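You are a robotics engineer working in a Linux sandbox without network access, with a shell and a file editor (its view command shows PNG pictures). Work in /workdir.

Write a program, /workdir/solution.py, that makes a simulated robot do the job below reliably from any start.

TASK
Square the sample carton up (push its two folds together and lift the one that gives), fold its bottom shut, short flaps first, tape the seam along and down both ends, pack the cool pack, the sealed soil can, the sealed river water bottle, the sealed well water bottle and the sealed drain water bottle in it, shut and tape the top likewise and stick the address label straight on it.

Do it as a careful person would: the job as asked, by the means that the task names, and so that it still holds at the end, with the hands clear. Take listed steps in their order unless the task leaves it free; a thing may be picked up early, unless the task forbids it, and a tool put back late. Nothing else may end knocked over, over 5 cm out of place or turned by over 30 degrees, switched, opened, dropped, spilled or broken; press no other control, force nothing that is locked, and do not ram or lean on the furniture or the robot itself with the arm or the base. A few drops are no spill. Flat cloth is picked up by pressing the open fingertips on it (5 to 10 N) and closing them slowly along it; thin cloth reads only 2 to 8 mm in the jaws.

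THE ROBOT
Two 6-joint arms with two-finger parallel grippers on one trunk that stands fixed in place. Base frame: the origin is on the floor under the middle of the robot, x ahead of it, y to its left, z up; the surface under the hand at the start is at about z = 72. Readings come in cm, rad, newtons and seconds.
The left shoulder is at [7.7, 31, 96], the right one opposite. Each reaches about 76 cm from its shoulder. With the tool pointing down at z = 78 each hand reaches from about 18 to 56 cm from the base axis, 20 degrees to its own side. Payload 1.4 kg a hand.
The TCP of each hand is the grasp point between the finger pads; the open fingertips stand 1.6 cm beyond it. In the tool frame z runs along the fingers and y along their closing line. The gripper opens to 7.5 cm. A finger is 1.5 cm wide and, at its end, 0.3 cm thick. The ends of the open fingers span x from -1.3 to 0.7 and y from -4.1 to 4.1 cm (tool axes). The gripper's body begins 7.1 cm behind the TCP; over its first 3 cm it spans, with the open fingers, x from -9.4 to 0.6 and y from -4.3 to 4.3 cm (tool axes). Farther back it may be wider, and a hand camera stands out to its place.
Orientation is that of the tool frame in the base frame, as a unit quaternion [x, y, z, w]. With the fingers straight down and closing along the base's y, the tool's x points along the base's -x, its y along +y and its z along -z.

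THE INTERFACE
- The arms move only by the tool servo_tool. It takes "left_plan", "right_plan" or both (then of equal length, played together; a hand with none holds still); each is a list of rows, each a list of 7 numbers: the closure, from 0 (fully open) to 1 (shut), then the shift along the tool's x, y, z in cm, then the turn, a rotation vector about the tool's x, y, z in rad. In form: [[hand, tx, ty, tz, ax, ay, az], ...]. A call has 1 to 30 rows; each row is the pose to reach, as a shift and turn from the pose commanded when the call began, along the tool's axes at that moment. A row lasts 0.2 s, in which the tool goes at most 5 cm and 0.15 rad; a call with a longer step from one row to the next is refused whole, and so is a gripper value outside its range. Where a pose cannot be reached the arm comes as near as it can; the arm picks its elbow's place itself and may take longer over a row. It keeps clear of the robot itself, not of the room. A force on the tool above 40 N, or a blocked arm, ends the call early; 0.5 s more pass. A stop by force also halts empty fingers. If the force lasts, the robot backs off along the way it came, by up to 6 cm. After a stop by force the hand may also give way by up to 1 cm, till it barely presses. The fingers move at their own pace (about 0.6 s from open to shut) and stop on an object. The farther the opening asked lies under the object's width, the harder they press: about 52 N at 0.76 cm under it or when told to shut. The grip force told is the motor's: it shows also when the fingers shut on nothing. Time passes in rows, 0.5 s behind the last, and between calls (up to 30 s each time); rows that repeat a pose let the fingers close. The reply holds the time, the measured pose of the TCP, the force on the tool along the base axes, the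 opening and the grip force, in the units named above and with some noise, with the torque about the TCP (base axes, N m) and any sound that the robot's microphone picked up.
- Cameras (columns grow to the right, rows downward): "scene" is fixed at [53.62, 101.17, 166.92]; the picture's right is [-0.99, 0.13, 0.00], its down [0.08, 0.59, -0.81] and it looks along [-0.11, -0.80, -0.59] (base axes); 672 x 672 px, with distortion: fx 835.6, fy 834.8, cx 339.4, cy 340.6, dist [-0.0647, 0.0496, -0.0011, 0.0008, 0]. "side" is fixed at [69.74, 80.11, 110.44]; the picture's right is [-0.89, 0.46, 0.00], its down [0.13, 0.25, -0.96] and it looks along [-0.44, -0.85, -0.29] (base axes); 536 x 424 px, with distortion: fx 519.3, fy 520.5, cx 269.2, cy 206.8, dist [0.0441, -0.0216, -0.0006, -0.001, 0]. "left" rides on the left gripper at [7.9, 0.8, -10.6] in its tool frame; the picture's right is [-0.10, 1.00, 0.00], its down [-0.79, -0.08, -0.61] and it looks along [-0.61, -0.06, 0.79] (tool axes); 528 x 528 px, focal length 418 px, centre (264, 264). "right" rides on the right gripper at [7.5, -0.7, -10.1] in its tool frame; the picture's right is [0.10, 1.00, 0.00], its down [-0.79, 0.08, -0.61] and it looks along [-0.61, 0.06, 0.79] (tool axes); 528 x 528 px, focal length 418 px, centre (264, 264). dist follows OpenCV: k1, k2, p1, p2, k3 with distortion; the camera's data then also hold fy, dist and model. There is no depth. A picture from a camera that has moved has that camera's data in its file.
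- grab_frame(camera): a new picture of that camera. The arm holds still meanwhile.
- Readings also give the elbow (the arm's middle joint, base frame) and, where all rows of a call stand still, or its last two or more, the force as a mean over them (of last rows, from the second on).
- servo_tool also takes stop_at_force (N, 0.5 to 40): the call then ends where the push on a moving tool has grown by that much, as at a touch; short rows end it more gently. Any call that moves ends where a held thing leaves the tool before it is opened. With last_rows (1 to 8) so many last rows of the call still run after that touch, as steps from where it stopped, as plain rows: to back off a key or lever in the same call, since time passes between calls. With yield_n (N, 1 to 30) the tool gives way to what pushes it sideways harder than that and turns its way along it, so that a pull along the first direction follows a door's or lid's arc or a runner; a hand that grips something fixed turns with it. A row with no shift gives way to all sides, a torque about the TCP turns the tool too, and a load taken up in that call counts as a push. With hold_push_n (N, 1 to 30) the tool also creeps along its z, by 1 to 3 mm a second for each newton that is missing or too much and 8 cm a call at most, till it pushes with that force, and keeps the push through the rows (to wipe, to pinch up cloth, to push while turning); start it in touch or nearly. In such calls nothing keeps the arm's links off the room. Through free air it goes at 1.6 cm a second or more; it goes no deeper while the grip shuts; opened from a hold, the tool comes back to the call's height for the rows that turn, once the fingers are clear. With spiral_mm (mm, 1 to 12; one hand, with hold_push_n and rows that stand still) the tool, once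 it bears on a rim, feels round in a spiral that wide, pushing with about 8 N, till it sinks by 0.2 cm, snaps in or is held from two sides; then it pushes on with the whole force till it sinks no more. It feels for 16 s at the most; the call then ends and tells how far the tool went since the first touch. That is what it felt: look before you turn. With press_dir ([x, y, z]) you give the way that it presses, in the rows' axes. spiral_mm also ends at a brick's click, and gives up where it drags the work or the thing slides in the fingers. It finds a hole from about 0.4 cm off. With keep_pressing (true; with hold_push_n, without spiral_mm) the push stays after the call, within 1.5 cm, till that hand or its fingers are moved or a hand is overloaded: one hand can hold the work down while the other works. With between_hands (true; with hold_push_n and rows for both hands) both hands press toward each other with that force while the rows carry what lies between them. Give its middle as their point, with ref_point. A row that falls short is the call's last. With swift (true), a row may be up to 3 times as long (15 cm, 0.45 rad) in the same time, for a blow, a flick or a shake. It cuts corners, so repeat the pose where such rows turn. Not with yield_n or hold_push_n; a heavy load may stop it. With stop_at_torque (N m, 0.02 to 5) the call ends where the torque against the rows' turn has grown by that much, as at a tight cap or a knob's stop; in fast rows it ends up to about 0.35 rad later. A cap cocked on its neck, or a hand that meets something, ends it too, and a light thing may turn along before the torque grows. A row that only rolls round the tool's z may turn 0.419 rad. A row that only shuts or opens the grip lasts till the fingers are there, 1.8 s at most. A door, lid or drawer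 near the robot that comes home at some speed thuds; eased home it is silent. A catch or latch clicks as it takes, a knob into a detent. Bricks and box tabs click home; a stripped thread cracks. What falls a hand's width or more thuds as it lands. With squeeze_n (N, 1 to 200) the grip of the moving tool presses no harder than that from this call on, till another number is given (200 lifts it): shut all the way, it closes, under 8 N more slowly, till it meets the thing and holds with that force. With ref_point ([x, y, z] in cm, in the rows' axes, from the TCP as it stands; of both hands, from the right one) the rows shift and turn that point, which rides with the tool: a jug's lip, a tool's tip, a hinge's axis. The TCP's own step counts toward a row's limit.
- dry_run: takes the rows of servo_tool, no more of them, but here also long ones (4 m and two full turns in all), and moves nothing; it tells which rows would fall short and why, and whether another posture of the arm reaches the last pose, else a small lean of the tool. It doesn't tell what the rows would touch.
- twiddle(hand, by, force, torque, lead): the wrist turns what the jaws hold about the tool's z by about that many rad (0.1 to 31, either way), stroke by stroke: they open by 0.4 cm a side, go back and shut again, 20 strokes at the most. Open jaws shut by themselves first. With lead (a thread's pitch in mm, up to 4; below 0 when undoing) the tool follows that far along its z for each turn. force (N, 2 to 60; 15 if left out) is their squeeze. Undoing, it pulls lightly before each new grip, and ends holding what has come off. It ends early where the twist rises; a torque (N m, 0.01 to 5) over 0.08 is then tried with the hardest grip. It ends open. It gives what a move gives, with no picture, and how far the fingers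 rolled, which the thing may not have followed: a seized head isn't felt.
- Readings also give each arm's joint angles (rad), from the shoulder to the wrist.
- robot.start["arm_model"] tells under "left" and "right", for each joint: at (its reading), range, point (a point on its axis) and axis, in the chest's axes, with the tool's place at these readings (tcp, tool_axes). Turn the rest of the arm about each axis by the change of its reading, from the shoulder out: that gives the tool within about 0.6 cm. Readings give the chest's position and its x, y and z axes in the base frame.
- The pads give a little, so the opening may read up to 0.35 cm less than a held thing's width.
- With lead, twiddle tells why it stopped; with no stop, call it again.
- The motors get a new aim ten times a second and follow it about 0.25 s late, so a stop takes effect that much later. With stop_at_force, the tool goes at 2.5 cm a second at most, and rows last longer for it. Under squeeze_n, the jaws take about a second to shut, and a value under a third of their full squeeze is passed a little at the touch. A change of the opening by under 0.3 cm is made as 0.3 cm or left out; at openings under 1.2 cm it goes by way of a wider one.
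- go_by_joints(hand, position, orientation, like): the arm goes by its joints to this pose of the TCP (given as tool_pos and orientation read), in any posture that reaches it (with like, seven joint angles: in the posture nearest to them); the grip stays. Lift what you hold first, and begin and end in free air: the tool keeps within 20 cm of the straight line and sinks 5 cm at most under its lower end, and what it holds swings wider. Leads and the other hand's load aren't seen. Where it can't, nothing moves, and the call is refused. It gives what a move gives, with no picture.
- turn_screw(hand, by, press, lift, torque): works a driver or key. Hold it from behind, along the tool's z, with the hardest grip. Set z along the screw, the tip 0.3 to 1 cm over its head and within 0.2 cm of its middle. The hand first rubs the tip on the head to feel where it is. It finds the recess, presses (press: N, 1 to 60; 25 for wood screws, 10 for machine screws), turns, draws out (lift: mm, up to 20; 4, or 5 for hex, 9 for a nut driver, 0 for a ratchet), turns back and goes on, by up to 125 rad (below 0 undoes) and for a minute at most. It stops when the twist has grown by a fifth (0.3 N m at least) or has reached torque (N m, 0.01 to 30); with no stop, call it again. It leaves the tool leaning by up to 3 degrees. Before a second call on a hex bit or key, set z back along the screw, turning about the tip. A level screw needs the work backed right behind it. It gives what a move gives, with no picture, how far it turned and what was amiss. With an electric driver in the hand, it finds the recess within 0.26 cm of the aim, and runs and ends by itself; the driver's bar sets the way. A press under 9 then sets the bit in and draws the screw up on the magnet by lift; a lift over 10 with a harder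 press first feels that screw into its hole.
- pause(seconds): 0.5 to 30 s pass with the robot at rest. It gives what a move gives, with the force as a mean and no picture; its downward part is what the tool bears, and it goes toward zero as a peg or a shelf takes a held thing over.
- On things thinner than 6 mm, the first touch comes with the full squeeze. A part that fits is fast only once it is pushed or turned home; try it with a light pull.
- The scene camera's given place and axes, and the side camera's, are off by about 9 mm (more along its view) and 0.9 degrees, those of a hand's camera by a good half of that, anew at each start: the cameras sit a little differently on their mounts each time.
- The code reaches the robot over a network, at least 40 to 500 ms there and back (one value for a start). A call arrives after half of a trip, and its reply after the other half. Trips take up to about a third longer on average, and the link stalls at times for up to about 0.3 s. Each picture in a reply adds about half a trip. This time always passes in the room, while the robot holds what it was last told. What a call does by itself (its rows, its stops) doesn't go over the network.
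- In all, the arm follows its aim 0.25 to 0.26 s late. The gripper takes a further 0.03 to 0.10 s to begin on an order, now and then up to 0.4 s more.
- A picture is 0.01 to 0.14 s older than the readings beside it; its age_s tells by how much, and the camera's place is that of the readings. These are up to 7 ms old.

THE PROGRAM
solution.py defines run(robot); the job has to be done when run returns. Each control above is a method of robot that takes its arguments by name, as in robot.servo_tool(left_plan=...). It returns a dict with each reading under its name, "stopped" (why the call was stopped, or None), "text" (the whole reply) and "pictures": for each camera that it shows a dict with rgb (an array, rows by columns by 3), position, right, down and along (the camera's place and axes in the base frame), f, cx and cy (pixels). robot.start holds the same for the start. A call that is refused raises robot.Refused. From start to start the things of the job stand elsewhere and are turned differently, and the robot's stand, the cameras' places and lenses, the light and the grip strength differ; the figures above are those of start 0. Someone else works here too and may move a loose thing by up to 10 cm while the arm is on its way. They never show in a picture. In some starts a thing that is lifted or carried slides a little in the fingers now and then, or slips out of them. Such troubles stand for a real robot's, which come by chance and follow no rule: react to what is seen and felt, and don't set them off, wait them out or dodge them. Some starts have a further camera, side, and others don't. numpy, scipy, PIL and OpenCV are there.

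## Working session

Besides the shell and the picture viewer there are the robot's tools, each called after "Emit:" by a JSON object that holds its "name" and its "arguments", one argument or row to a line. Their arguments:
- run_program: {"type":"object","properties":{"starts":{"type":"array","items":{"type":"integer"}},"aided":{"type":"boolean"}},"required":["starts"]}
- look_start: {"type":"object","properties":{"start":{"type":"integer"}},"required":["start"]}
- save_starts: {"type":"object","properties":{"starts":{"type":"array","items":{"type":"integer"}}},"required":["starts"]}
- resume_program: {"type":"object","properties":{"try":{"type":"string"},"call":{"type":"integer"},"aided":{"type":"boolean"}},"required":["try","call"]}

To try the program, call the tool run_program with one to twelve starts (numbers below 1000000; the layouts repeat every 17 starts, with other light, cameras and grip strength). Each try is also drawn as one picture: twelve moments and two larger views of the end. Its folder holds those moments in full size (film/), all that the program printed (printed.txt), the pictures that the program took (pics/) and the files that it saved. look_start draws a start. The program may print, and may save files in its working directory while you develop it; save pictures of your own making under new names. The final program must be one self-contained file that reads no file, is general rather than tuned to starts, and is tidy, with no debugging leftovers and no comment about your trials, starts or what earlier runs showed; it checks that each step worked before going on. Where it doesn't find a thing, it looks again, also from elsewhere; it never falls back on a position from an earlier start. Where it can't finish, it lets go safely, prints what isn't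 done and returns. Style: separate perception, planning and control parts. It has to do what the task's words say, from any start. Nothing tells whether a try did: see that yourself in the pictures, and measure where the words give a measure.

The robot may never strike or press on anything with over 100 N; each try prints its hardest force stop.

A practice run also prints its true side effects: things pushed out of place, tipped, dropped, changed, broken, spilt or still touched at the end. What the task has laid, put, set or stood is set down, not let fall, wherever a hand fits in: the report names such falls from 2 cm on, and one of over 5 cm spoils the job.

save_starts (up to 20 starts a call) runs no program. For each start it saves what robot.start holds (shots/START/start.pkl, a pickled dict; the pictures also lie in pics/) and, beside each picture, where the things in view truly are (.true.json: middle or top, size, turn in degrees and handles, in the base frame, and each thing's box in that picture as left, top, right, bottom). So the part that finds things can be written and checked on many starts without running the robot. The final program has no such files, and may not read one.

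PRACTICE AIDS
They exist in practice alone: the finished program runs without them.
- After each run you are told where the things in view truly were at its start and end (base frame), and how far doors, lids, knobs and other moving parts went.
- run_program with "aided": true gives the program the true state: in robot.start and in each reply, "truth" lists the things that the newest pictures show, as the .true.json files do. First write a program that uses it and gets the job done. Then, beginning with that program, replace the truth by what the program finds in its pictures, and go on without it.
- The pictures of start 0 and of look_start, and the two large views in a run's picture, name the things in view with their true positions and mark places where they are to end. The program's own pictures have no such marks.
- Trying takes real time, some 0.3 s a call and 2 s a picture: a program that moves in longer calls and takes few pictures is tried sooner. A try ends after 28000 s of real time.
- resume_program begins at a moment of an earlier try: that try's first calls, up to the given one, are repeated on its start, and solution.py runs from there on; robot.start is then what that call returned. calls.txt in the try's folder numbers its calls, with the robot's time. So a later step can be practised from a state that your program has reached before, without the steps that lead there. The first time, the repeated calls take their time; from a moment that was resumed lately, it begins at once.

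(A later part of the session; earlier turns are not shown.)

```bash
cd /workdir; cat src/g_layout.py src/h_items.py
```

```text
# ---- where to work

TUBE_SHEAR = 45                          # about where the squared tube comes to rest when it is let go


def as_spheres(points, radius=0.0):
    return np.c_[points, np.full(len(points), radius)]


def room_for(spheres, solids):
    return float(clearance(spheres[:, :3], spheres[:, 3], solids))


def in_the_way(world, zone):
    return [item for item in world.items if room_for(zone, item.solids()) < 1.1]


def box_steps(box):
    """The motions at a standing box, each with what it has to keep clear of."""
    panels = box.panels()
    steps = [(motion, {}) for motion in (SKI_ON, *ROLL_LONG.values(), *SHUT_LONG.values())]
    steps += [(TAPE_SEAM, {'held': gun_load().spheres})]
    for hand in HANDS:
        own = panels[2 * SIDES.index(END[hand]) + 1]
        steps += [(FOLD_SHORT[hand], {'work': [panel for panel in panels if panel is not own]}),
                  (BACK_WALL[hand], {'work': panels})]
    return steps


def swing_of(box):
    """The space that the box takes while it is turned over."""
    return [Solid.on(box.place, (-HALF_LENGTH - BOARD / 2, HALF_LENGTH + BOARD / 2), (-14, 14), (0, 30))]


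def plan_work(world, arms):
    """Places for folding and taping, best first, each with its merit and the spheres it needs free."""
    fixtures = world.solids(world.carton, world.gun, *world.items)
    foot, floor = patch((-12, 12), (-8.4, 8.4), 3.0, 2.6), patch((-12.5, 12.5), (-12.5, 9), 3.0, 2.6)
    places = [Place(*numbers) for numbers in grid(np.arange(38, 55, 2), np.arange(-28, 1, 2), (-52, -60, -68, -76))]
    places = [place for place in places if world.table.inset(place.world(floor)).min() > 0
              and clearance(place.world(floor), 0.0, fixtures) > 1.5
              and clearance(place.world(foot), 0.0, world.gun.solids()) > 1.5]
    box, rooms = Box(HOME, 90), np.full(len(places), 3.0)
    turning = [(motion, {'work': swing_of(box)}) for motion in (DRIVE, PIVOT)]
    for subject, steps in ((box.upright(), [(REACH_IN, {})] + box_steps(box.upright())), (box, box_steps(box) + turning)):
        for motion, conditions in steps:
            if places:
                rooms = np.minimum(rooms, motion.rate(arms[motion.hand], subject, fixtures, places, **conditions)[1])
                places, rooms = [place for place, room in zip(places, rooms) if room > -1], rooms[rooms > -1]
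    plans = []
    for place, room in zip(places, rooms):
        zone = np.vstack([as_spheres(place.world(floor)), DRIVE.sweep(box.at(place), DRIVE.styles[0]),
                          PIVOT.sweep(box.at(place), (50, 45, 30))])
        plans.append((min(room, 2) + 0.2 * room - 0.4 * len(in_the_way(world, zone)), place, zone))
    return sorted(plans, key=lambda plan: -plan[0])


def slide_path(world, goal):
    """Places for the flat carton on its way to a goal, or None."""
    start, outline = world.carton.place.moved(8), border((-19.6, 19.6), (-FLAT_SIDE, FLAT_SIDE), 0.6)
    end, best = goal.moved(8), (0.1, None)
    for early, bulge in itertools.product((1, 2, 0.5), (ZERO, 5 * start.v, -5 * start.v, -5 * start.u)):
        middles = [Place(*(start.toward(end, share).origin + 4 * share * (1 - share) * bulge)[:2],
                         start.toward(end, share ** early).yaw) for share in np.linspace(0, 1, 9)]
        rooms = clearance(np.array([middle.world(outline) for middle in middles]), 0.0, world.fixtures() + TRUNK)
        room = min(1.5, (rooms + np.linspace(1, 0, 9) ** 4)[1:].min())
        if room > best[0] + 0.2 and world.table.inset(np.array([middle.origin for middle in middles])).min() > 5:
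            best = room, [middle.moved(-8) for middle in middles]
    return best[1]


def plan_slide(world, arms, places, solids):
    """The ways of two fingertips, far apart, that press on the flat carton and lead it through these places."""
    spots = grid(np.arange(-9, 27, 7), (-10.5, 0, 10.5), [1.0])
    tips, styles = np.stack([place.world(spots) for place in places], 1), grid((0, 30, -30), (70, 55), (0, 60, -60))
    rooms, rots, spheres = {}, {}, {}
    for hand, arm in arms.items():
        head, dip, roll = styles.T[:, None, :, None]
        rot = aim(bearing(tips - arm.base)[:, None] + head, dip, roll)
        room = ease(arm, (tips[:, None] - rot @ TIP)[:, :, ::2], rot[:, :, ::2], 0, solids).min(-1)
        best = (np.minimum(room, 3) - np.linspace(0, 0.3, len(styles))).argmax(1)
        rots[hand], rooms[hand] = rot[range(len(spots)), best], room[range(len(spots)), best]
        rooms[hand] = np.minimum(rooms[hand], world.table.inset(tips).min(1))
        spheres[hand] = arm.spheres(arm.solve(tips - rots[hand] @ TIP, rots[hand])[0][:, ::4])
    apart = separation(spheres[LEFT][:, None], RADII, spheres[RIGHT], RADII).min(-1)
    room = np.minimum(np.minimum(rooms[LEFT][:, None], rooms[RIGHT]), apart - 2)
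    span = norm(spots[:, None] - spots)
    merit = np.where((room > 0.3) & (span > 12), np.minimum(room, 2.5) + np.minimum(span, 26) / 6, 0)
    if merit.max() == 0:
        return None
    return {hand: [Target.tip(tip, rot, 0) for tip, rot in zip(tips[spot], rots[hand][spot])]
            for hand, spot in zip(HANDS, np.unravel_index(merit.argmax(), merit.shape))}


def tube_sweep(lying, standing):
    """Points of the tube on its way from lying to standing."""
    corners = lying.place.local(np.vstack(lying.pieces())) - FLAT_SIDE * Y
    corners = np.vstack([corners, (corners[:, None] + corners[::5]).reshape(-1, 3)[::7] / 2])
    stages = [(lying, 0), (lying, 24)] + carry_stages(lying, standing)
    return np.vstack([box.place.world(corners @ spin(0, math.radians(tilt)) + FLAT_SIDE * Y)
                      for box, tilt in stages + [(stages[-1][0], 90)]])


def plan_raising(world, arms, lying, work, solids):
    """How to stand the lying tube up at the work place: the room, the hand, its style and the standing tube."""
    best = (-np.inf,)
    for twist in (0, -15, -30):
        standing = Box(work.moved(yaw=twist), lying.shear)
        room = min(3, clearance(tube_sweep(lying, standing), 0.0, solids + TRUNK) + 1,
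                   *(Motion(hand, lambda box: [pinch_end(box, hand).opened(5).raised(up) for up in (0, 5)])
                     .rate(arms[hand], standing, solids)[1][0] for hand in HANDS))
        for hand in HANDS:
            motion = Motion(hand, lambda _, dip, *rest: fork_flap(lying, dip, *rest) + carry_tube(lying, standing, *rest),
                            *FORK_STYLES)
            (style,), (ease_of_arm,) = motion.rate(arms[hand], None, solids)
            if min(room, ease_of_arm) > best[0] + 0.2:
                best = min(room, ease_of_arm), hand, style, standing
    return best


def plan_squaring(world, arms, work, zone):
    """The place for squaring the carton up, with its merit and all spheres that have to be free."""
    fixtures, sheet = world.fixtures(), patch(FLAT_ENDS, (-FLAT_SIDE, FLAT_SIDE), 0.6, 3.0)
    tips = np.array([[FLAT_ENDS[0] - 3, 0, 0], [FLAT_ENDS[1] + 3, 0, 0], [0, FLAT_SIDE, 0]])
    places = [world.carton.place] + [Place(*numbers).moved(-8) for numbers in grid(
        np.arange(28, 54, 1.5), np.arange(-32, 16, 2), np.arange(-135, -44, 6))]
    places = [place for place in places if world.table.inset(place.world(tips)).min() > 2
              and world.table.inset(place.world(sheet)).min() > -6 and place.world(sheet)[:, 0].min() > 16.7
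              and clearance(place.world(sheet), 0.0, fixtures) > 1]
    if not places:
        return None
    ratings = [motion.rate(arms[motion.hand], HOME, fixtures, places) for motion in (STOP_FOLD, LIFT_FOLD)]
    rooms = np.minimum(np.minimum(ratings[0][1], ratings[1][1]), np.maximum(
        *(FORK_FLAP[hand].rate(arms[hand], Box(HOME, TUBE_SHEAR, True), fixtures, places)[1] for hand in HANDS)))

    def merit(place, room, spheres):
        return (min(room, 2) + 0.2 * min(room, 3) - 0.4 * len(in_the_way(world, spheres))
                - place.distance(work) / 60 + 0.4 * (place is world.carton.place))

    plans = []
    for index in np.flatnonzero(rooms > 0.3):
        place = places[index]
        spheres = np.vstack([zone, as_spheres(place.world(sheet)), STOP_FOLD.sweep(place, ratings[0][0][index]),
                             LIFT_FOLD.sweep(place, ratings[1][0][index])])
        plans.append((merit(place, rooms[index], spheres), place, rooms[index], spheres))
    best = None
    for bound, place, room, spheres in sorted(plans, key=lambda plan: -plan[0])[:40]:
        if best and best[0] >= bound:
            break
        lying = Box(place, TUBE_SHEAR, True)
        raising, hand, style, standing = plan_raising(world, arms, lying, work, fixtures)
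        path = slide_path(world, place) if raising > 0.3 else None
        if path and plan_slide(world, arms, path[:5], fixtures) and plan_slide(world, arms, path[4:], fixtures):
            spheres = np.vstack([spheres, as_spheres(tube_sweep(lying, standing)), FORK_FLAP[hand].sweep(lying, style),
                                 *(as_spheres(stop.world(sheet)) for stop in path[1:])])
            if not best or merit(place, min(room, raising), spheres) > best[0]:
                best = merit(place, min(room, raising), spheres), place, spheres
    return best


def plan_layout(world, arms):
    """Where to square up, where to work, and the spheres that the items have to be clear of."""
    tried, best = [], None
    for merit, work, zone in plan_work(world, arms):
        if len(tried) < (2 if best else 6) and all(work.distance(other) > 4 for other in tried):
            tried.append(work)
            squaring = plan_squaring(world, arms, work, zone)
            if squaring and (not best or merit + squaring[0] > best[0]):
                best = merit + squaring[0], squaring[1], work, squaring[2]
    if not best:
        raise Setback('no room to work in')
    return best[1:]




# ---- carrying the items

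DIPS = np.array([90, 100, 110, 80, 72, 64, 56, 48, 40, 31, 22])
HEADS = np.arange(0, 360, 20)
GRIP_SLACK = 1.8                         # how much wider than an item the fingers open
EXTRA_CARRY = 0.6                        # the room (cm) that one more carry is worth
HOVER = 4, 5                             # how far the hand waits over an item, and back along the fingers
NO_SPHERES = np.zeros((0, 4))
SLOTS = {'cool pack': (0, 0, 0), 'soil can': (0, 0, 2.4), 'river water bottle': (-9.2, 0, 0),
         'well water bottle': (9.2, 0, 0), 'drain water bottle': (0, -5.7, 0)}


def at_item(item, foot, head, dip):
    """The open hand at an item, over this point of its foot."""
    return Target.tip(foot + (item.grip_height + PAD[2]) * Z, aim(head, dip), item.width + GRIP_SLACK, PAD)


def item_load(item, grip):
    points = item.place.world(grid((-item.reach, 0, item.reach), (0,), np.linspace(0.3, 0.8, 2) * item.height))
    return Load(item.weight, in_hand(grip, points.mean(0)), as_spheres(in_hand(grip, points), item.width / 2))


def rate_grips(arms, hand, item, feet, heads, solids, work=(), able=True):
    """The room for a hand at an item and over it, for each foot point, heading and dip."""
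    rot = aim(np.asarray(heads, float)[:, None], DIPS)
    pos = np.asarray(feet)[:, None, None] + (item.grip_height + PAD[2]) * Z - rot @ PAD
    rot, room = np.broadcast_to(rot, pos.shape + (3,)), np.where(able, 2.5, -9.0) + 0 * pos[..., 0]
    other = arms[OTHER[hand]].spheres(PARKED, FULL_GAP)[::4], RADII[::4] + 4
    for lift, back in ((0, 0), (4, 0), (8, 0), (19, 0)) if work else ((0, 0), HOVER, (9, 0)):
        able = room > -1
        poses = pos[able] + lift * Z - back * rot[able][..., 2], rot[able], item.width + (1.2 if work else GRIP_SLACK)
        room[able] = np.minimum(room[able], ease(arms[hand], *poses, solids, other=other))
        if work:
            room[able] = np.minimum(room[able], 1 + room_at_work(*poses, work))
    return room - np.abs(DIPS - 90) / 150


class Goal:
    """Where an item may be set down: foot points, headings, and each hand's room for them at each dip."""

    def __init__(self, feet, heads, rooms, in_box=False):
        self.feet, self.heads, self.rooms, self.in_box = feet, heads, rooms, in_box


def table_goal(world, arms, item, zone, near, solids=()):
    """Spots on the table that are clear of a zone, the better the nearer to a point."""
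    feet = grid(np.arange(18, 74, 2), np.arange(-50, 60, 2), [TABLE_Z])
    feet, radius = feet[world.table.inset(feet) > 3], item.width / 2 + 0.4
    points = feet[:, None, None] + heading(HEADS)[:, None] * np.unique([-item.reach, 0, item.reach])[:, None]
    solids, low = [*world.solids(item), *solids], zone[zone[:, 2] - zone[:, 3] < TABLE_Z + item.height + 1.8]
    free = (world.table.inset(points).min(-1) > radius + 1) & (clearance(points + Z, radius, solids) > 1.8)
    for index in np.flatnonzero(free.any(1)) if len(low) else ():
        free[index] &= separation(points[index, ..., :2], np.full(points.shape[2], radius), low[:, :2], low[:, 3]) > 2
    order = [index for index in norm(feet - near).argsort() if free[index].any()]
    order = order[:120:2] + order[120::6]
    detour = norm(feet[order] - near)[:, None, None] / 60
    return Goal(feet[order], HEADS, {hand: rate_grips(arms, hand, item, feet[order], HEADS, solids,
                                                      able=free[order, :, None]) - detour for hand in HANDS})


def box_goal(world, arms, item):
    """An item's slot in the box."""
    box, (u, v, height) = world.carton, SLOTS[item.name]
    feet, heads = [box.place.at(u, v, BOARD * 2 + height)], box.place.yaw + np.arange(0, 360, 180 if item.period else 15)
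    work = box.panels() + [solid for other in world.packed for solid in other.solids()]
    return Goal(feet, heads, {hand: rate_grips(arms, hand, item, feet, heads, world.solids(item, box), work, DIPS > 70)
                              for hand in HANDS}, True)


class Carry:
    """How a hand takes an item and sets it down: at the same dip, so that the item stays upright."""

    def __init__(self, item, hand, dip, shift, pick_head, foot, set_head, merit):
        self.item, self.hand, self.dip, self.shift, self.merit = item, hand, dip, shift, merit
        self.turned = pick_head - item.place.yaw
        self.foot, self.set_head, self.final = foot, set_head, True

    def pick(self):
        head = self.item.place.yaw + self.turned
        return at_item(self.item, self.item.place.origin + self.shift * heading(head), head, self.dip)

    def setting(self):
        return at_item(self.item, self.foot + self.shift * heading(self.set_head), self.set_head, self.dip)

    def sweep(self, arms):
        """The spheres of the arm while it takes the item."""
        pick, arm = self.pick(), arms[self.hand]
        centres = arm.spheres(arm.solve(pick.pos + np.outer((0, 4), Z), pick.rot)[0], pick.gap).reshape(-1, 3)
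        return np.c_[centres, np.resize(RADII, len(centres))]

    def blockers(self, world, arms):
        return [other for other in world.items
                if other is not self.item and room_for(self.sweep(arms), other.solids()) < 0.6]


def plan_carry(world, arms, item, goal, pinned):
    """The best single carry to a goal. Other items may have to give way first, but not the pinned ones."""
    best, fixed = None, world.solids(item, *(other for other in world.items if other not in pinned))
    takes = grid((0,), HEADS) if not item.period else grid(
        (0,) if goal.in_box else (0, -item.reach), item.place.yaw + np.array([0, 180]))
    for hand in HANDS if len(goal.feet) else ():
        sets = goal.rooms[hand].reshape(-1, len(DIPS))
        for shift, head in takes:
            at = [item.place.origin + shift * heading(head)], [head]
            bare, amid = (rate_grips(arms, hand, item, *at, solids)[0, 0] for solids in (fixed, world.solids(item)))
            for dip in np.flatnonzero(np.minimum(bare, sets.max(0)) > -0.8):
                foot, turn_to = np.unravel_index(sets[:, dip].argmax(), goal.rooms[hand].shape[:2])
                carry = Carry(item, hand, DIPS[dip], shift, head, goal.feet[foot], goal.heads[turn_to], 0)
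                count = len(carry.blockers(world, arms))
                rooms = np.array([(bare if count else amid)[dip], sets[:, dip].max()])
                carry.merit = 0.8 * rooms.min() + 0.1 * rooms.sum() + shift / 12 - 1.3 * EXTRA_CARRY * count
                if not best or carry.merit > best.merit:
                    best = carry
    return best


def plan_bringing(world, arms, item, goal, pinned=()):
    """The next carry that brings an item to a goal: at once, or to a spot where it can be taken better."""
    if not len(goal.feet):
        return None
    direct, ends = plan_carry(world, arms, item, goal, pinned), {hand: goal.rooms[hand].max((0, 1)) for hand in HANDS}
    if direct and direct.merit > np.max(list(ends.values())) - EXTRA_CARRY:
        return direct
    spots = table_goal(world, arms, item, NO_SPHERES, (item.place.origin + world.carton.place.at(-20, -15)) / 2)
    onward = np.max([np.minimum(spots.rooms[hand], ends[hand]) for hand in HANDS], (0, 3), initial=-9)
    onward = np.maximum(onward, np.minimum(spots.rooms[LEFT][..., 0], 0))
    onward = np.maximum(onward, np.roll(onward, len(HEADS) // 2, 1)) if item.period else onward.max(1, keepdims=True)
    spots.rooms = {hand: np.minimum(rooms, onward[..., None]) + 0.1 * (rooms - 2) for hand, rooms in spots.rooms.items()}
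    relay = plan_carry(world, arms, item, spots, pinned)
    if not relay or (direct and direct.merit > relay.merit - EXTRA_CARRY):
        return direct
    relay.final = False
    return relay
```

```bash
cd /workdir; cat src/j_worker.py src/k_items.py src/l_erect.py src/m_job.py; cat dev/devrun.py dev/todo.py dev/build dev/ed.py dev/lg
```

```text
# =====================================================================================================
# The job
# =====================================================================================================

OVERVIEWS = {LEFT: [((35, 42, 124), (45, 42)), ((42, 25, 124), (58, 18)), ((36, 14, 124), (38, -2))],
             RIGHT: [((20, -60, 117), (12, -54)), ((38, -38, 124), (45, -40)), ((34, -18, 122), (32, -18))]}


class Worker:
    """The robot with its senses and its map of the table: travelling, looking and finding."""

    def __init__(self, robot):
        self.hands = Hands(robot)
        self.eyes = Eyes(self.hands)
        self.world = World()
        self.arms = self.hands.arms

    # ---- travelling

    def travel(self, hand, goal, gap=None, without=()):
        """Take a hand round all obstacles to a target or a posture."""
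        hands, arm = self.hands, self.arms[hand]
        if isinstance(goal, Target):
            gap = goal.gap
            goal, leeway = arm.solve(goal.pos, goal.rot)
            if leeway < 0:
                raise Setback('a pose is out of reach')
        now = hands.targets[hand]
        gap = now.gap if gap is None else gap
        solids, other, widest = self.world.solids(*without), hands.spheres(OTHER[hand]), max(gap, hands.gap(hand))
        route = plan_route(arm, arm.solve(now.pos, now.rot)[0], goal,
                           lambda q: room_left(arm, q, widest, solids, other=other, held=hands.loads[hand].spheres))
        hands.follow(hand, route, gap, 0.6 if hands.loads[hand].weight else 1.0)

    def park(self, *hands):
        for hand in hands:
            if np.abs(self.hands.joints(hand) - PARKED).max() > 0.1:
                self.travel(hand, PARKED)

    def approach(self, **targets):
        """Bring hands to their targets; an arm that stands in the way is parked first."""
        for hand, target in targets.items():
            arm = self.arms[hand]
            there = arm.spheres(arm.solve(target.pos, target.rot)[0], target.gap)
            if separation(there, RADII, *self.hands.spheres(OTHER[hand])) < (8 if hand in list(targets)[:1] else 1):
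                self.park(OTHER[hand])
            self.travel(hand, target)

    # ---- looking

    def overview(self, hand, eye, spot):
        """The easiest posture that puts a hand's camera at `eye`, looking at a spot on the table."""
        arm, (offset, tilt) = self.arms[hand], self.eyes.mount(hand)
        line = np.array([*spot, TABLE_Z]) - eye
        rot = aim(bearing(line), np.degrees(np.arcsin(-unit(line)[2])), np.arange(0, 360, 10)) @ spin(0, -0.1) @ tilt.T
        pos = eye - rot @ offset
        q = arm.solve(pos, rot)[0]
        return q[(np.minimum(ease(arm, pos, rot, FULL_GAP, []), 4) - 0.3 * np.abs(q[:, 5])).argmax()]

    def look_at(self, hand, points, distances=(25, 38), without=(), unlike=()):
        """A picture from a viewpoint that shows as many of the points as may be, away from earlier ones."""
        arm, points = self.arms[hand], np.atleast_2d(points)
        q, seen, eyes = sample_views(arm, self.eyes.mount(hand), points.mean(0, keepdims=True), distances,
                                     self.world.solids(), self.hands.spheres(OTHER[hand]), 1500)
        if not len(q):
            return None
        x, y, _ = np.moveaxis(image_points(arm, self.eyes.mount(hand), q, points), -1, 0)
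        seen = (np.abs(x) < 0.6) & (y > -0.6) & (y < np.where(np.abs(x) < 0.2, 0.3, -0.1))
        seen &= in_sight(eyes, points, self.world.solids(*without))
        score = (4 * seen.mean(1) + unit(eyes - points.mean(0))[:, 2]
                 - norm((q - self.hands.joints(hand)) * JOINT_SWEEP) / 80)
        for picture in unlike:
            score -= np.maximum(0, 1 - norm(eyes - picture.pos) / 20)
        self.travel(hand, q[score.argmax()], FULL_GAP)
        return self.eyes.take(hand)

    # ---- the first survey

    def survey(self):
        """Calibrate arms and cameras, and map the table."""
        world, pictures = self.world, []
        for views in zip(OVERVIEWS[LEFT], OVERVIEWS[RIGHT]):
            for hand, view in zip(HANDS, views):
                self.hands.follow(hand, [self.hands.joints(hand), self.overview(hand, *view)], FULL_GAP)
                pictures.append(self.eyes.take(hand))
        pictures.append(self.eyes.take('scene'))
        singles = [Survey([picture], (40, 0), 65) for picture in pictures]
        for bottle in world.bottles:
            bottle.place = consensus(bottle, singles)
        world.carton.place = Survey(pictures, (35, -5), 65).search(world.carton, np.arange(-195, -14, 6))[0]
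        landmarks = [thing for thing in (world.carton, *world.bottles) if thing.place is not None]
        sightings = self.sight_all(landmarks, pictures)
        calibrate(self.eyes, pictures, sightings)
        self.map_table(pictures)
        spots = np.vstack([world.carton.place.world(cuboid(FLAT_ENDS, (-FLAT_SIDE, FLAT_SIDE), (2,)))]
                          + [bottle.place.at(0, 0, 8.5) for bottle in world.bottles if bottle.place is not None])
        for hand in HANDS:
            self.park(OTHER[hand])
            for posture in calibration_views(self.arms[hand], self.eyes.mount(hand), spots, world.solids(),
                                             self.hands.spheres(OTHER[hand]), 6):
                self.travel(hand, posture)
                pictures.append(self.eyes.take(hand))
                sightings += self.sight_all(landmarks, pictures[-1:])
        self.park(RIGHT)
        pictures.append(self.eyes.take('scene'))
        self.residual = calibrate(self.eyes, pictures, sightings + self.sight_all(landmarks, pictures[-1:]))
        for hand in HANDS:
            self.hands.adopt(hand)
        self.map_table(pictures)

    @staticmethod
    def sight_all(things, pictures):
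        sightings = [(thing, picture, sight(thing, picture)) for thing in things for picture in pictures]
        return [sighting for sighting in sightings if sighting[2] is not None]

    def map_table(self, pictures):
        world, survey = self.world, Survey(pictures, (35, -5), 90)
        world.table = find_table(survey)
        facing = world.table.place.yaw - 90
        cells = np.dstack([survey.points, np.full(survey.points.shape[:2], TABLE_Z)])
        allowed = world.table.inset(cells) > 0
        turns = {world.leaflet: facing + np.arange(-12, 13, 4), world.carton: facing + np.arange(-90, 90, 5)}
        self.scores = {}
        for thing in [world.leaflet, world.carton, world.feeder, world.gun, *world.bottles, *world.items[:2]]:
            place, score = survey.search(thing, turns.get(thing), allowed)
            thing.place, quality = measure(thing, place, pictures)
            self.scores[thing.name] = score, quality
            for solid in thing.solids():
                allowed &= solid.distance(cells) > 0

    # ---- finding things again

    def search_near(self, thing, pictures, turns=36):
        """Where the pictures show a thing that may have been shifted a little, and how clearly."""
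        survey = Survey(pictures, thing.place.origin, 15 + thing.radius)
        cells = np.dstack([survey.points, np.full(survey.points.shape[:2], TABLE_Z)])
        allowed = norm(cells - thing.place.origin) < 15
        allowed &= clearance(cells[..., None, :] + Z / 2, 0.0, self.world.solids(thing, *self.world.items)) > 0
        return survey.search(thing, thing.place.yaw + np.arange(-turns, turns + 1, 4) if thing.period else None, allowed)

    def outline_points(self, thing):
        corners = np.vstack([solid.centre + (CORNERS * solid.half) @ solid.rot.T for solid in thing.solids()])
        return corners[corners[:, 2] > TABLE_Z + 0.5] + Z

    def views_of(self, thing, distances, hands=HANDS):
        """More and more pictures of a thing: yields all that were taken so far."""
        pictures = [self.eyes.take('scene')]
        for hand in sorted(hands, key=lambda hand: norm(self.arms[hand].base - thing.place.origin)) * 2:
            picture = self.look_at(hand, self.outline_points(thing), distances, (thing,), pictures)
            if picture:
                pictures.append(picture)
                yield pictures

    def find(self, thing, hands=HANDS):
        """Measure a thing anew, from more viewpoints as long as it doesn't show clearly."""
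        for pictures in self.views_of(thing, (20 + thing.radius / 2, 32 + thing.radius / 2), hands):
            place, score = self.search_near(thing, pictures)
            place, quality = measure(thing, place, pictures)
            self.scores[thing.name] = score, quality
            if score > 0.45 and quality > 0.35:
                thing.place = place
                return
        raise Setback(f'the {thing.name} is not to be seen')

    def confirm(self, thing, *hands):
        """From where the hands wait: make sure that a thing is still in its place."""
        place, score = self.search_near(thing, [self.eyes.take(name) for name in ('scene', *hands)], 12)
        self.scores[thing.name] = score, place.distance(thing.place)
        if place.distance(thing.place) > 2.2 or abs(wrap(place.yaw - thing.place.yaw)) > 7 and thing.period:
            raise Setback(f'the {thing.name} is not where it was')

    def find_box(self, shear=6, flaps=10, hands=HANDS):
        """Measure the opened carton anew; its shear and its flaps may have changed by about so much."""
        world = self.world
        for pictures in self.views_of(world.carton, (36, 50), hands):
            box, quality = locate_box(world.carton, pictures, [3, 3, 8, shear] + [flaps] * 4)
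            self.scores['box'] = quality, len(pictures)
            if quality > 0.55:
                world.carton = box
                return box
        raise Setback('the carton is not to be seen as expected')

    def confirm_box(self, *hands, flaps=0):
        """From where the hands wait: make sure that the carton is still in its place."""
        box = self.world.carton
        seen, _ = locate_box(box, [self.eyes.take(name) for name in ('scene', *hands)], [3, 3, 6, 0] + [flaps] * 4)
        self.scores['box'] = seen.numbers - box.numbers
        if seen.place.distance(box.place) > 1.8 or abs(seen.place.yaw - box.place.yaw) > 7:
            raise Setback('the carton is not where it was')
        return seen


class Packer(Worker):
    """Moving the items about."""

    def take_item(self, carry):
        """Pick an item up. Returns False if it no longer stands where the carry was planned for."""
        hands, item, hand = self.hands, carry.item, carry.hand
        self.park(OTHER[hand])
        self.travel(hand, carry.pick().raised(HOVER[0]).backed(HOVER[1]))
        place = sight(item, self.eyes.take(hand))
        if place is None:
            self.find(item)
            return False
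        moved, item.place = place.distance(item.place), place
        if moved > 2:
            return False
        grip = carry.pick()
        hands.move(1.5, **{hand: [grip.raised(HOVER[0] / 2).backed(HOVER[1] / 2), grip]})
        hands.settle(hand)
        hands.grip(hand, 0)
        if abs(hands.gap(hand) - item.width) > 0.7:
            raise Setback(f'the {item.name} is not in the fingers')
        hands.loads[hand] = item_load(item, grip)
        hands.move(1.5, **{hand: grip.raised(9).opened(0)})
        return True

    def set_item(self, carry, in_box):
        hands, item, hand, end = self.hands, carry.item, carry.hand, carry.setting().opened(0)
        inward = (self.world.carton.place.origin - carry.foot) * [0.14, 0.14, 0]
        way = [end.raised(19).shifted(inward), end.raised(10).shifted(inward), end.raised(5)] if in_box else [end.raised(9)]
        self.travel(hand, way[0], without=(item,))
        hands.move(**{hand: way + [end.raised(1.2)]})
        hands.settle(hand)
        if hands.gap(hand) < item.width - 0.8:
            raise Setback(f'the {item.name} has slipped out')
        hands.move(CREEP, **{hand: end.raised(-0.4)})
        hands.loads[hand] = Load()
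        item.place = Place(*carry.foot[:2], carry.set_head - carry.turned)
        item.place.origin[2] = carry.foot[2]
        gap = item.width + (1.2 if in_box else GRIP_SLACK)
        hands.move(**{hand: end})
        hands.grip(hand, gap)
        away = way[::-1] if in_box else [end.raised(HOVER[0]).backed(HOVER[1])]
        hands.move(2.5, **{hand: [target.opened(gap) for target in away]})

    def bring(self, item, goal_for, zone=NO_SPHERES, pinned=()):
        """Bring an item to a goal, by way of another spot if need be; items in the way are moved first."""
        world = self.world
        for _ in range(8):
            goal = goal_for(item)
            carry = plan_bringing(world, self.arms, item, goal, pinned)
            if carry is None:
                break
            blockers = carry.blockers(world, self.arms)
            if blockers and len(pinned) < 2:
                self.put_aside(blockers[0], np.vstack([zone, carry.sweep(self.arms)]), (*pinned, item))
                continue
            if self.take_item(carry):
                self.set_item(carry, goal.in_box and carry.final)
                if carry.final:
                    return
        raise Setback(f'no way to move the {item.name}')

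    def put_aside(self, item, zone, pinned=()):
        box = Box(self.work, 90).upright().solids()
        self.bring(item, lambda _: table_goal(self.world, self.arms, item, zone, item.place.origin, box), zone, pinned)

    def clear(self, zone):
        """Move all items out of the spheres that the work needs."""
        for _ in range(8):
            for item in in_the_way(self.world, zone)[:1]:
                self.put_aside(item, zone)

    def pack(self):
        world = self.world
        while world.items:
            item = world.items[0]
            self.bring(item, lambda _: box_goal(world, self.arms, item))
            world.packed.append(world.items.pop(0))


class Erector(Packer):
    """From the flat carton to the square tube, standing bottom up."""

    def style(self, motion, subject, **conditions):
        """The best style for a motion among the things as they stand."""
        solids = self.world.solids(self.world.carton)
        (style,), (room,) = motion.rate(self.arms[motion.hand], subject, solids, **conditions)
        if room < -1:
            raise Setback('no room for the hand')
        return style

    def way(self, motion, subject, **conditions):
        return motion.way(subject, *self.style(motion, subject, **conditions))

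    def slide_flat(self, goal):
        """Slide the flat carton to a place under a fingertip of each hand."""
        hands, world, flat = self.hands, self.world, self.world.carton
        for _ in range(5):
            if flat.place.moved(8).distance(goal.moved(8)) < 1.2 and abs(wrap(flat.place.yaw - goal.yaw)) < 4:
                return
            path, ways = slide_path(world, goal), None
            for count in (9, 5) if path else ():
                ways = ways or plan_slide(world, self.arms, path[:count], world.solids(flat))
            if not ways:
                raise Setback('no way to slide the carton')
            self.approach(**{hand: way[0].raised(5) for hand, way in ways.items()})
            self.confirm(flat, *HANDS)
            hands.move(**{hand: way[0].raised(1.2) for hand, way in ways.items()})
            hands.move(CREEP, ramp=0.7, **{hand: [way[0], way[0].pushing(-4 * Z)] for hand, way in ways.items()})
            hands.move(1.2, **{hand: [b.pushing(2.2 * unit(b.pos - a.pos + 1e-6) - 4 * Z) for a, b in zip(way, way[1:])]
                               for hand, way in ways.items()})
            hands.move(**{hand: [way[-1], way[-1].raised(7)] for hand, way in ways.items()})
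            flat.place = path[len(ways[LEFT]) - 1]
            self.find(flat)

    def square_up(self):
        """Push the flat carton's folds together and lift the right one, till the tube stays open."""
        hands, flat = self.hands, self.world.carton.place
        stop, lift = self.way(STOP_FOLD, flat), self.way(LIFT_FOLD, flat)
        self.approach(left=stop[0], right=lift[0])
        self.confirm(self.world.carton, *HANDS)
        hands.move(1.0, left=stop[1].raised(1.3), right=lift[1].raised(1.3))
        hands.move(CREEP, left=stop[1].raised(-0.6), right=lift[1].raised(-0.6))
        floor = {hand: (hands.lag(hand)[2] - 0.6) * Z for hand in HANDS}
        stopping, rot = stop[2].shifted(floor[LEFT] + 0.3 * flat.u), lift[0].rot

        def on_arc(angle, radius):
            return Target.tip(fold_arc(flat, angle, radius) + floor[RIGHT], rot)

        hands.move(CREEP, left=stop[1].shifted(floor[LEFT]), right=lift[1].shifted(floor[RIGHT]))
        hands.move(CREEP, left=stopping, right=on_arc(0, 15.3))
        stopping = stopping.pushing(2 * flat.u)
        for angles in ((5, 10), (20, 35), (42, 50), (65, 80), (90, 100, 110)):
            hands.move(0.6, left=stopping, right=[on_arc(angle, 15) for angle in angles])
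        hands.move(1.2, left=stopping.slack(), right=[on_arc(angle, 15.9) for angle in range(100, 49, -10)]
                   + [on_arc(42, 17.5), on_arc(40, 21)])
        hands.move(left=[stop[1].raised(2), stop[0].raised(8).shifted(-3 * flat.u)], right=on_arc(45, 27))
        self.world.carton = Box(flat, TUBE_SHEAR, lying=True)

    def stand_up(self):
        """Lift the lying tube by a bottom flap and stand it on its top flaps at the work place."""
        hands, lying = self.hands, self.world.carton
        _, hand, (dip, skew, roll), standing = plan_raising(self.world, self.arms, lying, self.work,
                                                            self.world.solids(lying))
        fork, foot = fork_flap(lying, dip, skew, roll), lying_like(standing)
        self.approach(**{hand: fork[0]})
        self.confirm_box(hand)
        hands.move(1.2, **{hand: fork[1:]})
        hands.grip(hand, 0)
        if hands.gap(hand) < 0.12:
            raise Setback('the flap is not in the fingers')
        hands.move(1.5, 5, **{hand: carry_tube(lying, standing, skew, roll)})
        hands.grip(hand, 2.0)
        upright = raised_flap(foot, 88, 72, skew, roll).opened(3.5)
        hands.move(1.0, **{hand: [upright, upright.raised(FORK_DEPTH + 3)]})
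        self.world.carton = standing

    def hold_square(self):
        """Pinch both short flaps, shear the tube far beyond square and hold it square at the work place."""
        hands, box = self.hands, self.world.carton
        self.approach(**{hand: pinch_end(box, hand).opened(5).raised(6) for hand in HANDS})
        self.confirm_box(*HANDS)
        hands.move(1.2, **{hand: pinch_end(box, hand).opened(5) for hand in HANDS})
        hands.move(rest=4, **{hand: pinch_end(box, hand) for hand in HANDS})
        if min(map(hands.gap, HANDS)) < 0.12:
            raise Setback('a short flap is not in the fingers')
        stages = [box.at(box.place.toward(self.work, 0.5), (box.shear + 90) / 2)] + [
            box.at(self.work.moved(yaw=yaw), shear) for yaw, shear in ((0, 90), (-26, 144), (-4, 98), (0, 92))]
        hands.move(1.2, 5, **{hand: [pinch_end(stage, hand) for stage in stages] for hand in HANDS})
        self.world.carton = box.at(self.work, 90)


class Job(Erector):
    pass
"""dev harness: logging, checkpoints, truth. dev/todo.py: RESUME=(try,call) or None; main(job)"""
import sys,os,glob,pickle,shutil,traceback,time
import sol
from sol import *
np.set_printoptions(precision=1,suppress=True,linewidth=200)
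class S: n=0; truth={}; last={}; job=None; free=[]; pics=False; watch=False
short=lambda n:n.replace('sample ','').replace('sealed ','').replace('red ','').replace('carton leaflet','leaflet')
def note(r):
    if 'truth' in r: S.last={short(x['name']):x for x in r['truth']}; S.truth.update(S.last)
f=lambda v,n=1:','.join(f'{x:.{n}f}' for x in v)
def where():
    fr=[x for x in traceback.extract_stack() if x.filename.endswith(('sol.py','todo.py')) and x.name not in ('call','send','play','move','follow','grip','take','relax','settle','travel','main','<lambda>')]
    return f'{fr[-1].name}:{fr[-1].lineno}' if fr else 'todo'
_call,_send=Hands.call,Hands.send
def call(s,name,**k):
    S.n+=1; r=_call(s,name,**k); note(r); S.reply=r
    if name=='grab_frame' and S.pics: print(f'#{S.n} pic',k['camera'],where())
    return r
def send(s,rows,opt):
    err=''
    try: _send(s,rows,opt)
    except Stopped as e: err='STOP '+str(e)[:90]; raise
    finally:
        out=[]
        for h,(_,_,g) in rows[-1].items():
            p=s.pose(h); out.append(f"{h[0].upper()} {f(g.point(),0)} e{f(p.point()-g.point())} a{np.degrees(norm(to_rotvec(p.rot@g.rot.T))):.0f} g{s.gap(h):.1f}"+(f' F{f(g.wrench[:3],0)}' if g.wrench.any() else ''))
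            if not g.wrench.any() and not s.loads[h].weight and not err: S.free.append((h,s.arms[h].solve(*s.command[h])[0],s.read_joints(h),s.drag[h].copy(),where()))
        x=[l[:110] for l in S.reply['text'].split('\n') if not l.startswith(('t:','stops so far','stopped in','left_','right_','chest','left joints allow','right joints allow'))]
        print(f'#{S.n}',where(),' | '.join(out),err,*x)
        if S.watch and 'carton' in S.last: flaps()
Hands.call,Hands.send=call,send
mark=lambda r:[r['t']/20,*r['left_tool_pos'],*r['right_tool_pos'],*r['left_orientation'],*r['right_orientation']]
def lookup(r):
    best=(9e9,)
    for p in sorted(glob.glob('/workdir/runs/*/state/index.txt')):
        for l in open(p):
            n,*m=map(float,l.split()); d=norm(np.array(m)-mark(r))
            if d<best[0]+.002: best=d,p.replace('index.txt',f'{int(n)}.pkl'),int(n)
    print('resume',best); return best[1:]
def checkpoint(tag=''):
    os.makedirs('state',exist_ok=True); h=S.job.hands; r,h.robot=h.robot,None; h.reading={k:v for k,v in h.reading.items() if k!='pictures'}
    pickle.dump((S.job.__dict__,S.truth,S.last),open(f'state/{S.n}.pkl','wb')); h.robot=r
    open('state/index.txt','a').write(' '.join(map(str,[S.n,*mark(h.reading)]))+'\n'); print(f'== checkpoint {S.n} {tag} t={h.reading["t"]:.0f}')
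def snap(cam='scene'): S.job.hands.call('grab_frame',camera=cam)
def say(*a): print(*a); print(*a,file=S.out)
def off(thing):
    x=S.truth.get(thing.name)
    if x is None or thing.place is None: return np.full(3,np.nan)
    d=thing.place.numbers-[*x['centre'][:2],x['yaw']]; return np.r_[d[:2],wrap(d[2],thing.period) if thing.period else 0]
def flaps():
    c=S.truth['carton']; s=f"   T {c['centre']} yaw {c['yaw']:.0f} tilt {c['tilt']}{'' if 'carton' in S.last else ' (old)'} |"
    for k,x in sorted(S.last.items()):
        if 'now' in x and k.startswith('carton'): w=k.split()[1:]; s+=' '+w[0][0].upper()+w[1][0]+f"={x['now']:.0f}"
    print(s)
def run(robot):
    for n in ('todo','sol'): shutil.copy(f'/workdir/dev/{n}.py',f'{n}_copy.py')
    S.out=sys.stdout; sys.stdout=open('log.txt','w',buffering=1)
    import todo
    try:
        cls=getattr(sol,'Job',Worker)
        if robot.start.get('t',1)>0.01:
            p,n=lookup(robot.start); d,S.truth,S.last=pickle.load(open(p,'rb'))
            S.job=cls.__new__(cls); S.job.__dict__.update(d); S.job.hands.robot=robot; S.n=n
        else: S.job=cls(robot); note(robot.start)
        todo.main(S.job)
    except Exception:
        say('ABORT',''.join(traceback.format_exception(*sys.exc_info())[-3:])[-600:])
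        try: snap()
        except Exception: pass
    finally:
        checkpoint('end'); pickle.dump(S.free,open('free.pkl','wb')); sys.stdout=S.out
def true_box(box):
    T=S.truth; c={k:np.array(T['carton'+k]['centre']) if 'carton'+k in S.last else None for k in ('',' back wall',' left wall',' right wall')}
    f,b,l,r=c.values(); yaw=T['carton']['yaw']
    if box.lying:
        sh=[x['now'] for k,x in S.last.items() if k in('carton left wall','carton right wall')]
        return np.array([*T['carton']['centre'][:2],yaw,sh[0] if sh else np.nan,0,0,0,0])
    mid=(f+b)/2 if f is not None and b is not None else (l+r)/2 if l is not None and r is not None else np.full(3,np.nan)
    yaw=box.place.yaw+wrap(yaw-box.place.yaw,180); sh=[x['now'] for k,x in S.last.items() if k in('carton left wall','carton right wall')]
    s=(bearing(b-f)-yaw)%180 if f is not None and b is not None else np.nan
    end='bottom' if box.on_flaps else 'top'; names=('right','back','left','front') if box.on_flaps else ('right','front','left','back')
    return np.array([*mid[:2],yaw,s]+[S.last.get(f'carton {n} {end} flap',{}).get('now',np.nan) for n in names])
def boxerr(tag=''):
    b=S.job.world.carton; t=true_box(b); print('   box',tag,b.numbers,'err',b.numbers-t,S.job.scores.get('box'))
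from devrun import *
def step(j,name,fn):
    if name in j.did: return
    fn(); j.did.append(name); checkpoint(name)
def things(j): print('   off',*[f'{t.name[:5]}{off(t)}' for t in j.world.things() if isinstance(t,Thing)])
def main(j):
    w=j.world
    if not hasattr(j,'did'): j.did=['survey'] if w.table else []; w.packed=[]; w.items[0].reach=3.2; [setattr(i,'reach',0) for i in w.items[1:]]; j.__dict__.pop('pictures',0)
    step(j,'survey',j.survey)
    def plan(): j.flat,j.work,j.zone=plan_layout(w,j.arms); print('F',j.flat.moved(8).numbers,'W',j.work.numbers); j.clear(j.zone); j.park(*HANDS); snap(); things(j)
    step(j,'clear',plan)
    def slide(): j.slide_flat(j.flat); things(j); print(j.scores['carton'])
    step(j,'slide',slide)
    def square(): S.watch=True; j.square_up(); j.find_box(15,3); boxerr()
    step(j,'square',square)
    def stand(): j.stand_up(); j.find_box(15,8); boxerr()
    step(j,'stand',stand)
    def hold(): j.hold_square(); snap(); boxerr()
    step(j,'hold',hold)
#!/bin/bash
# builds dev/sol.py from src; "build final" also writes solution.py
cat /workdir/src/[a-z]_*.py > /workdir/dev/sol.py
if [ "$1" = final ]; then cp /workdir/dev/sol.py /workdir/solution.py; else cp /workdir/dev/stub.py /workdir/solution.py; fi
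python3 -m py_compile /workdir/dev/sol.py
import glob
def sub(p,a,b,n=1):
    p=glob.glob(f'/workdir/src/{p}*.py')[0] if '/' not in p else p; s=open(p).read(); assert a in s,(p,a); assert n==0 or s.count(a)==n,(p,a,s.count(a)); open(p,'w').write(s.replace(a,b))
def between(p,a,b,new):
    p=glob.glob(f'/workdir/src/{p}*.py')[0] if '/' not in p else p; s=open(p).read(); i=s.index(a); j=s.index(b,i+1) if b else len(s); open(p,'w').write(s[:i]+new+s[j:])
#!/bin/bash
d=$(ls -d /workdir/runs/${1:-}* | tail -1); echo $d; cut -c1-${W:-190} $d/log.txt | tail -${2:-80}
```

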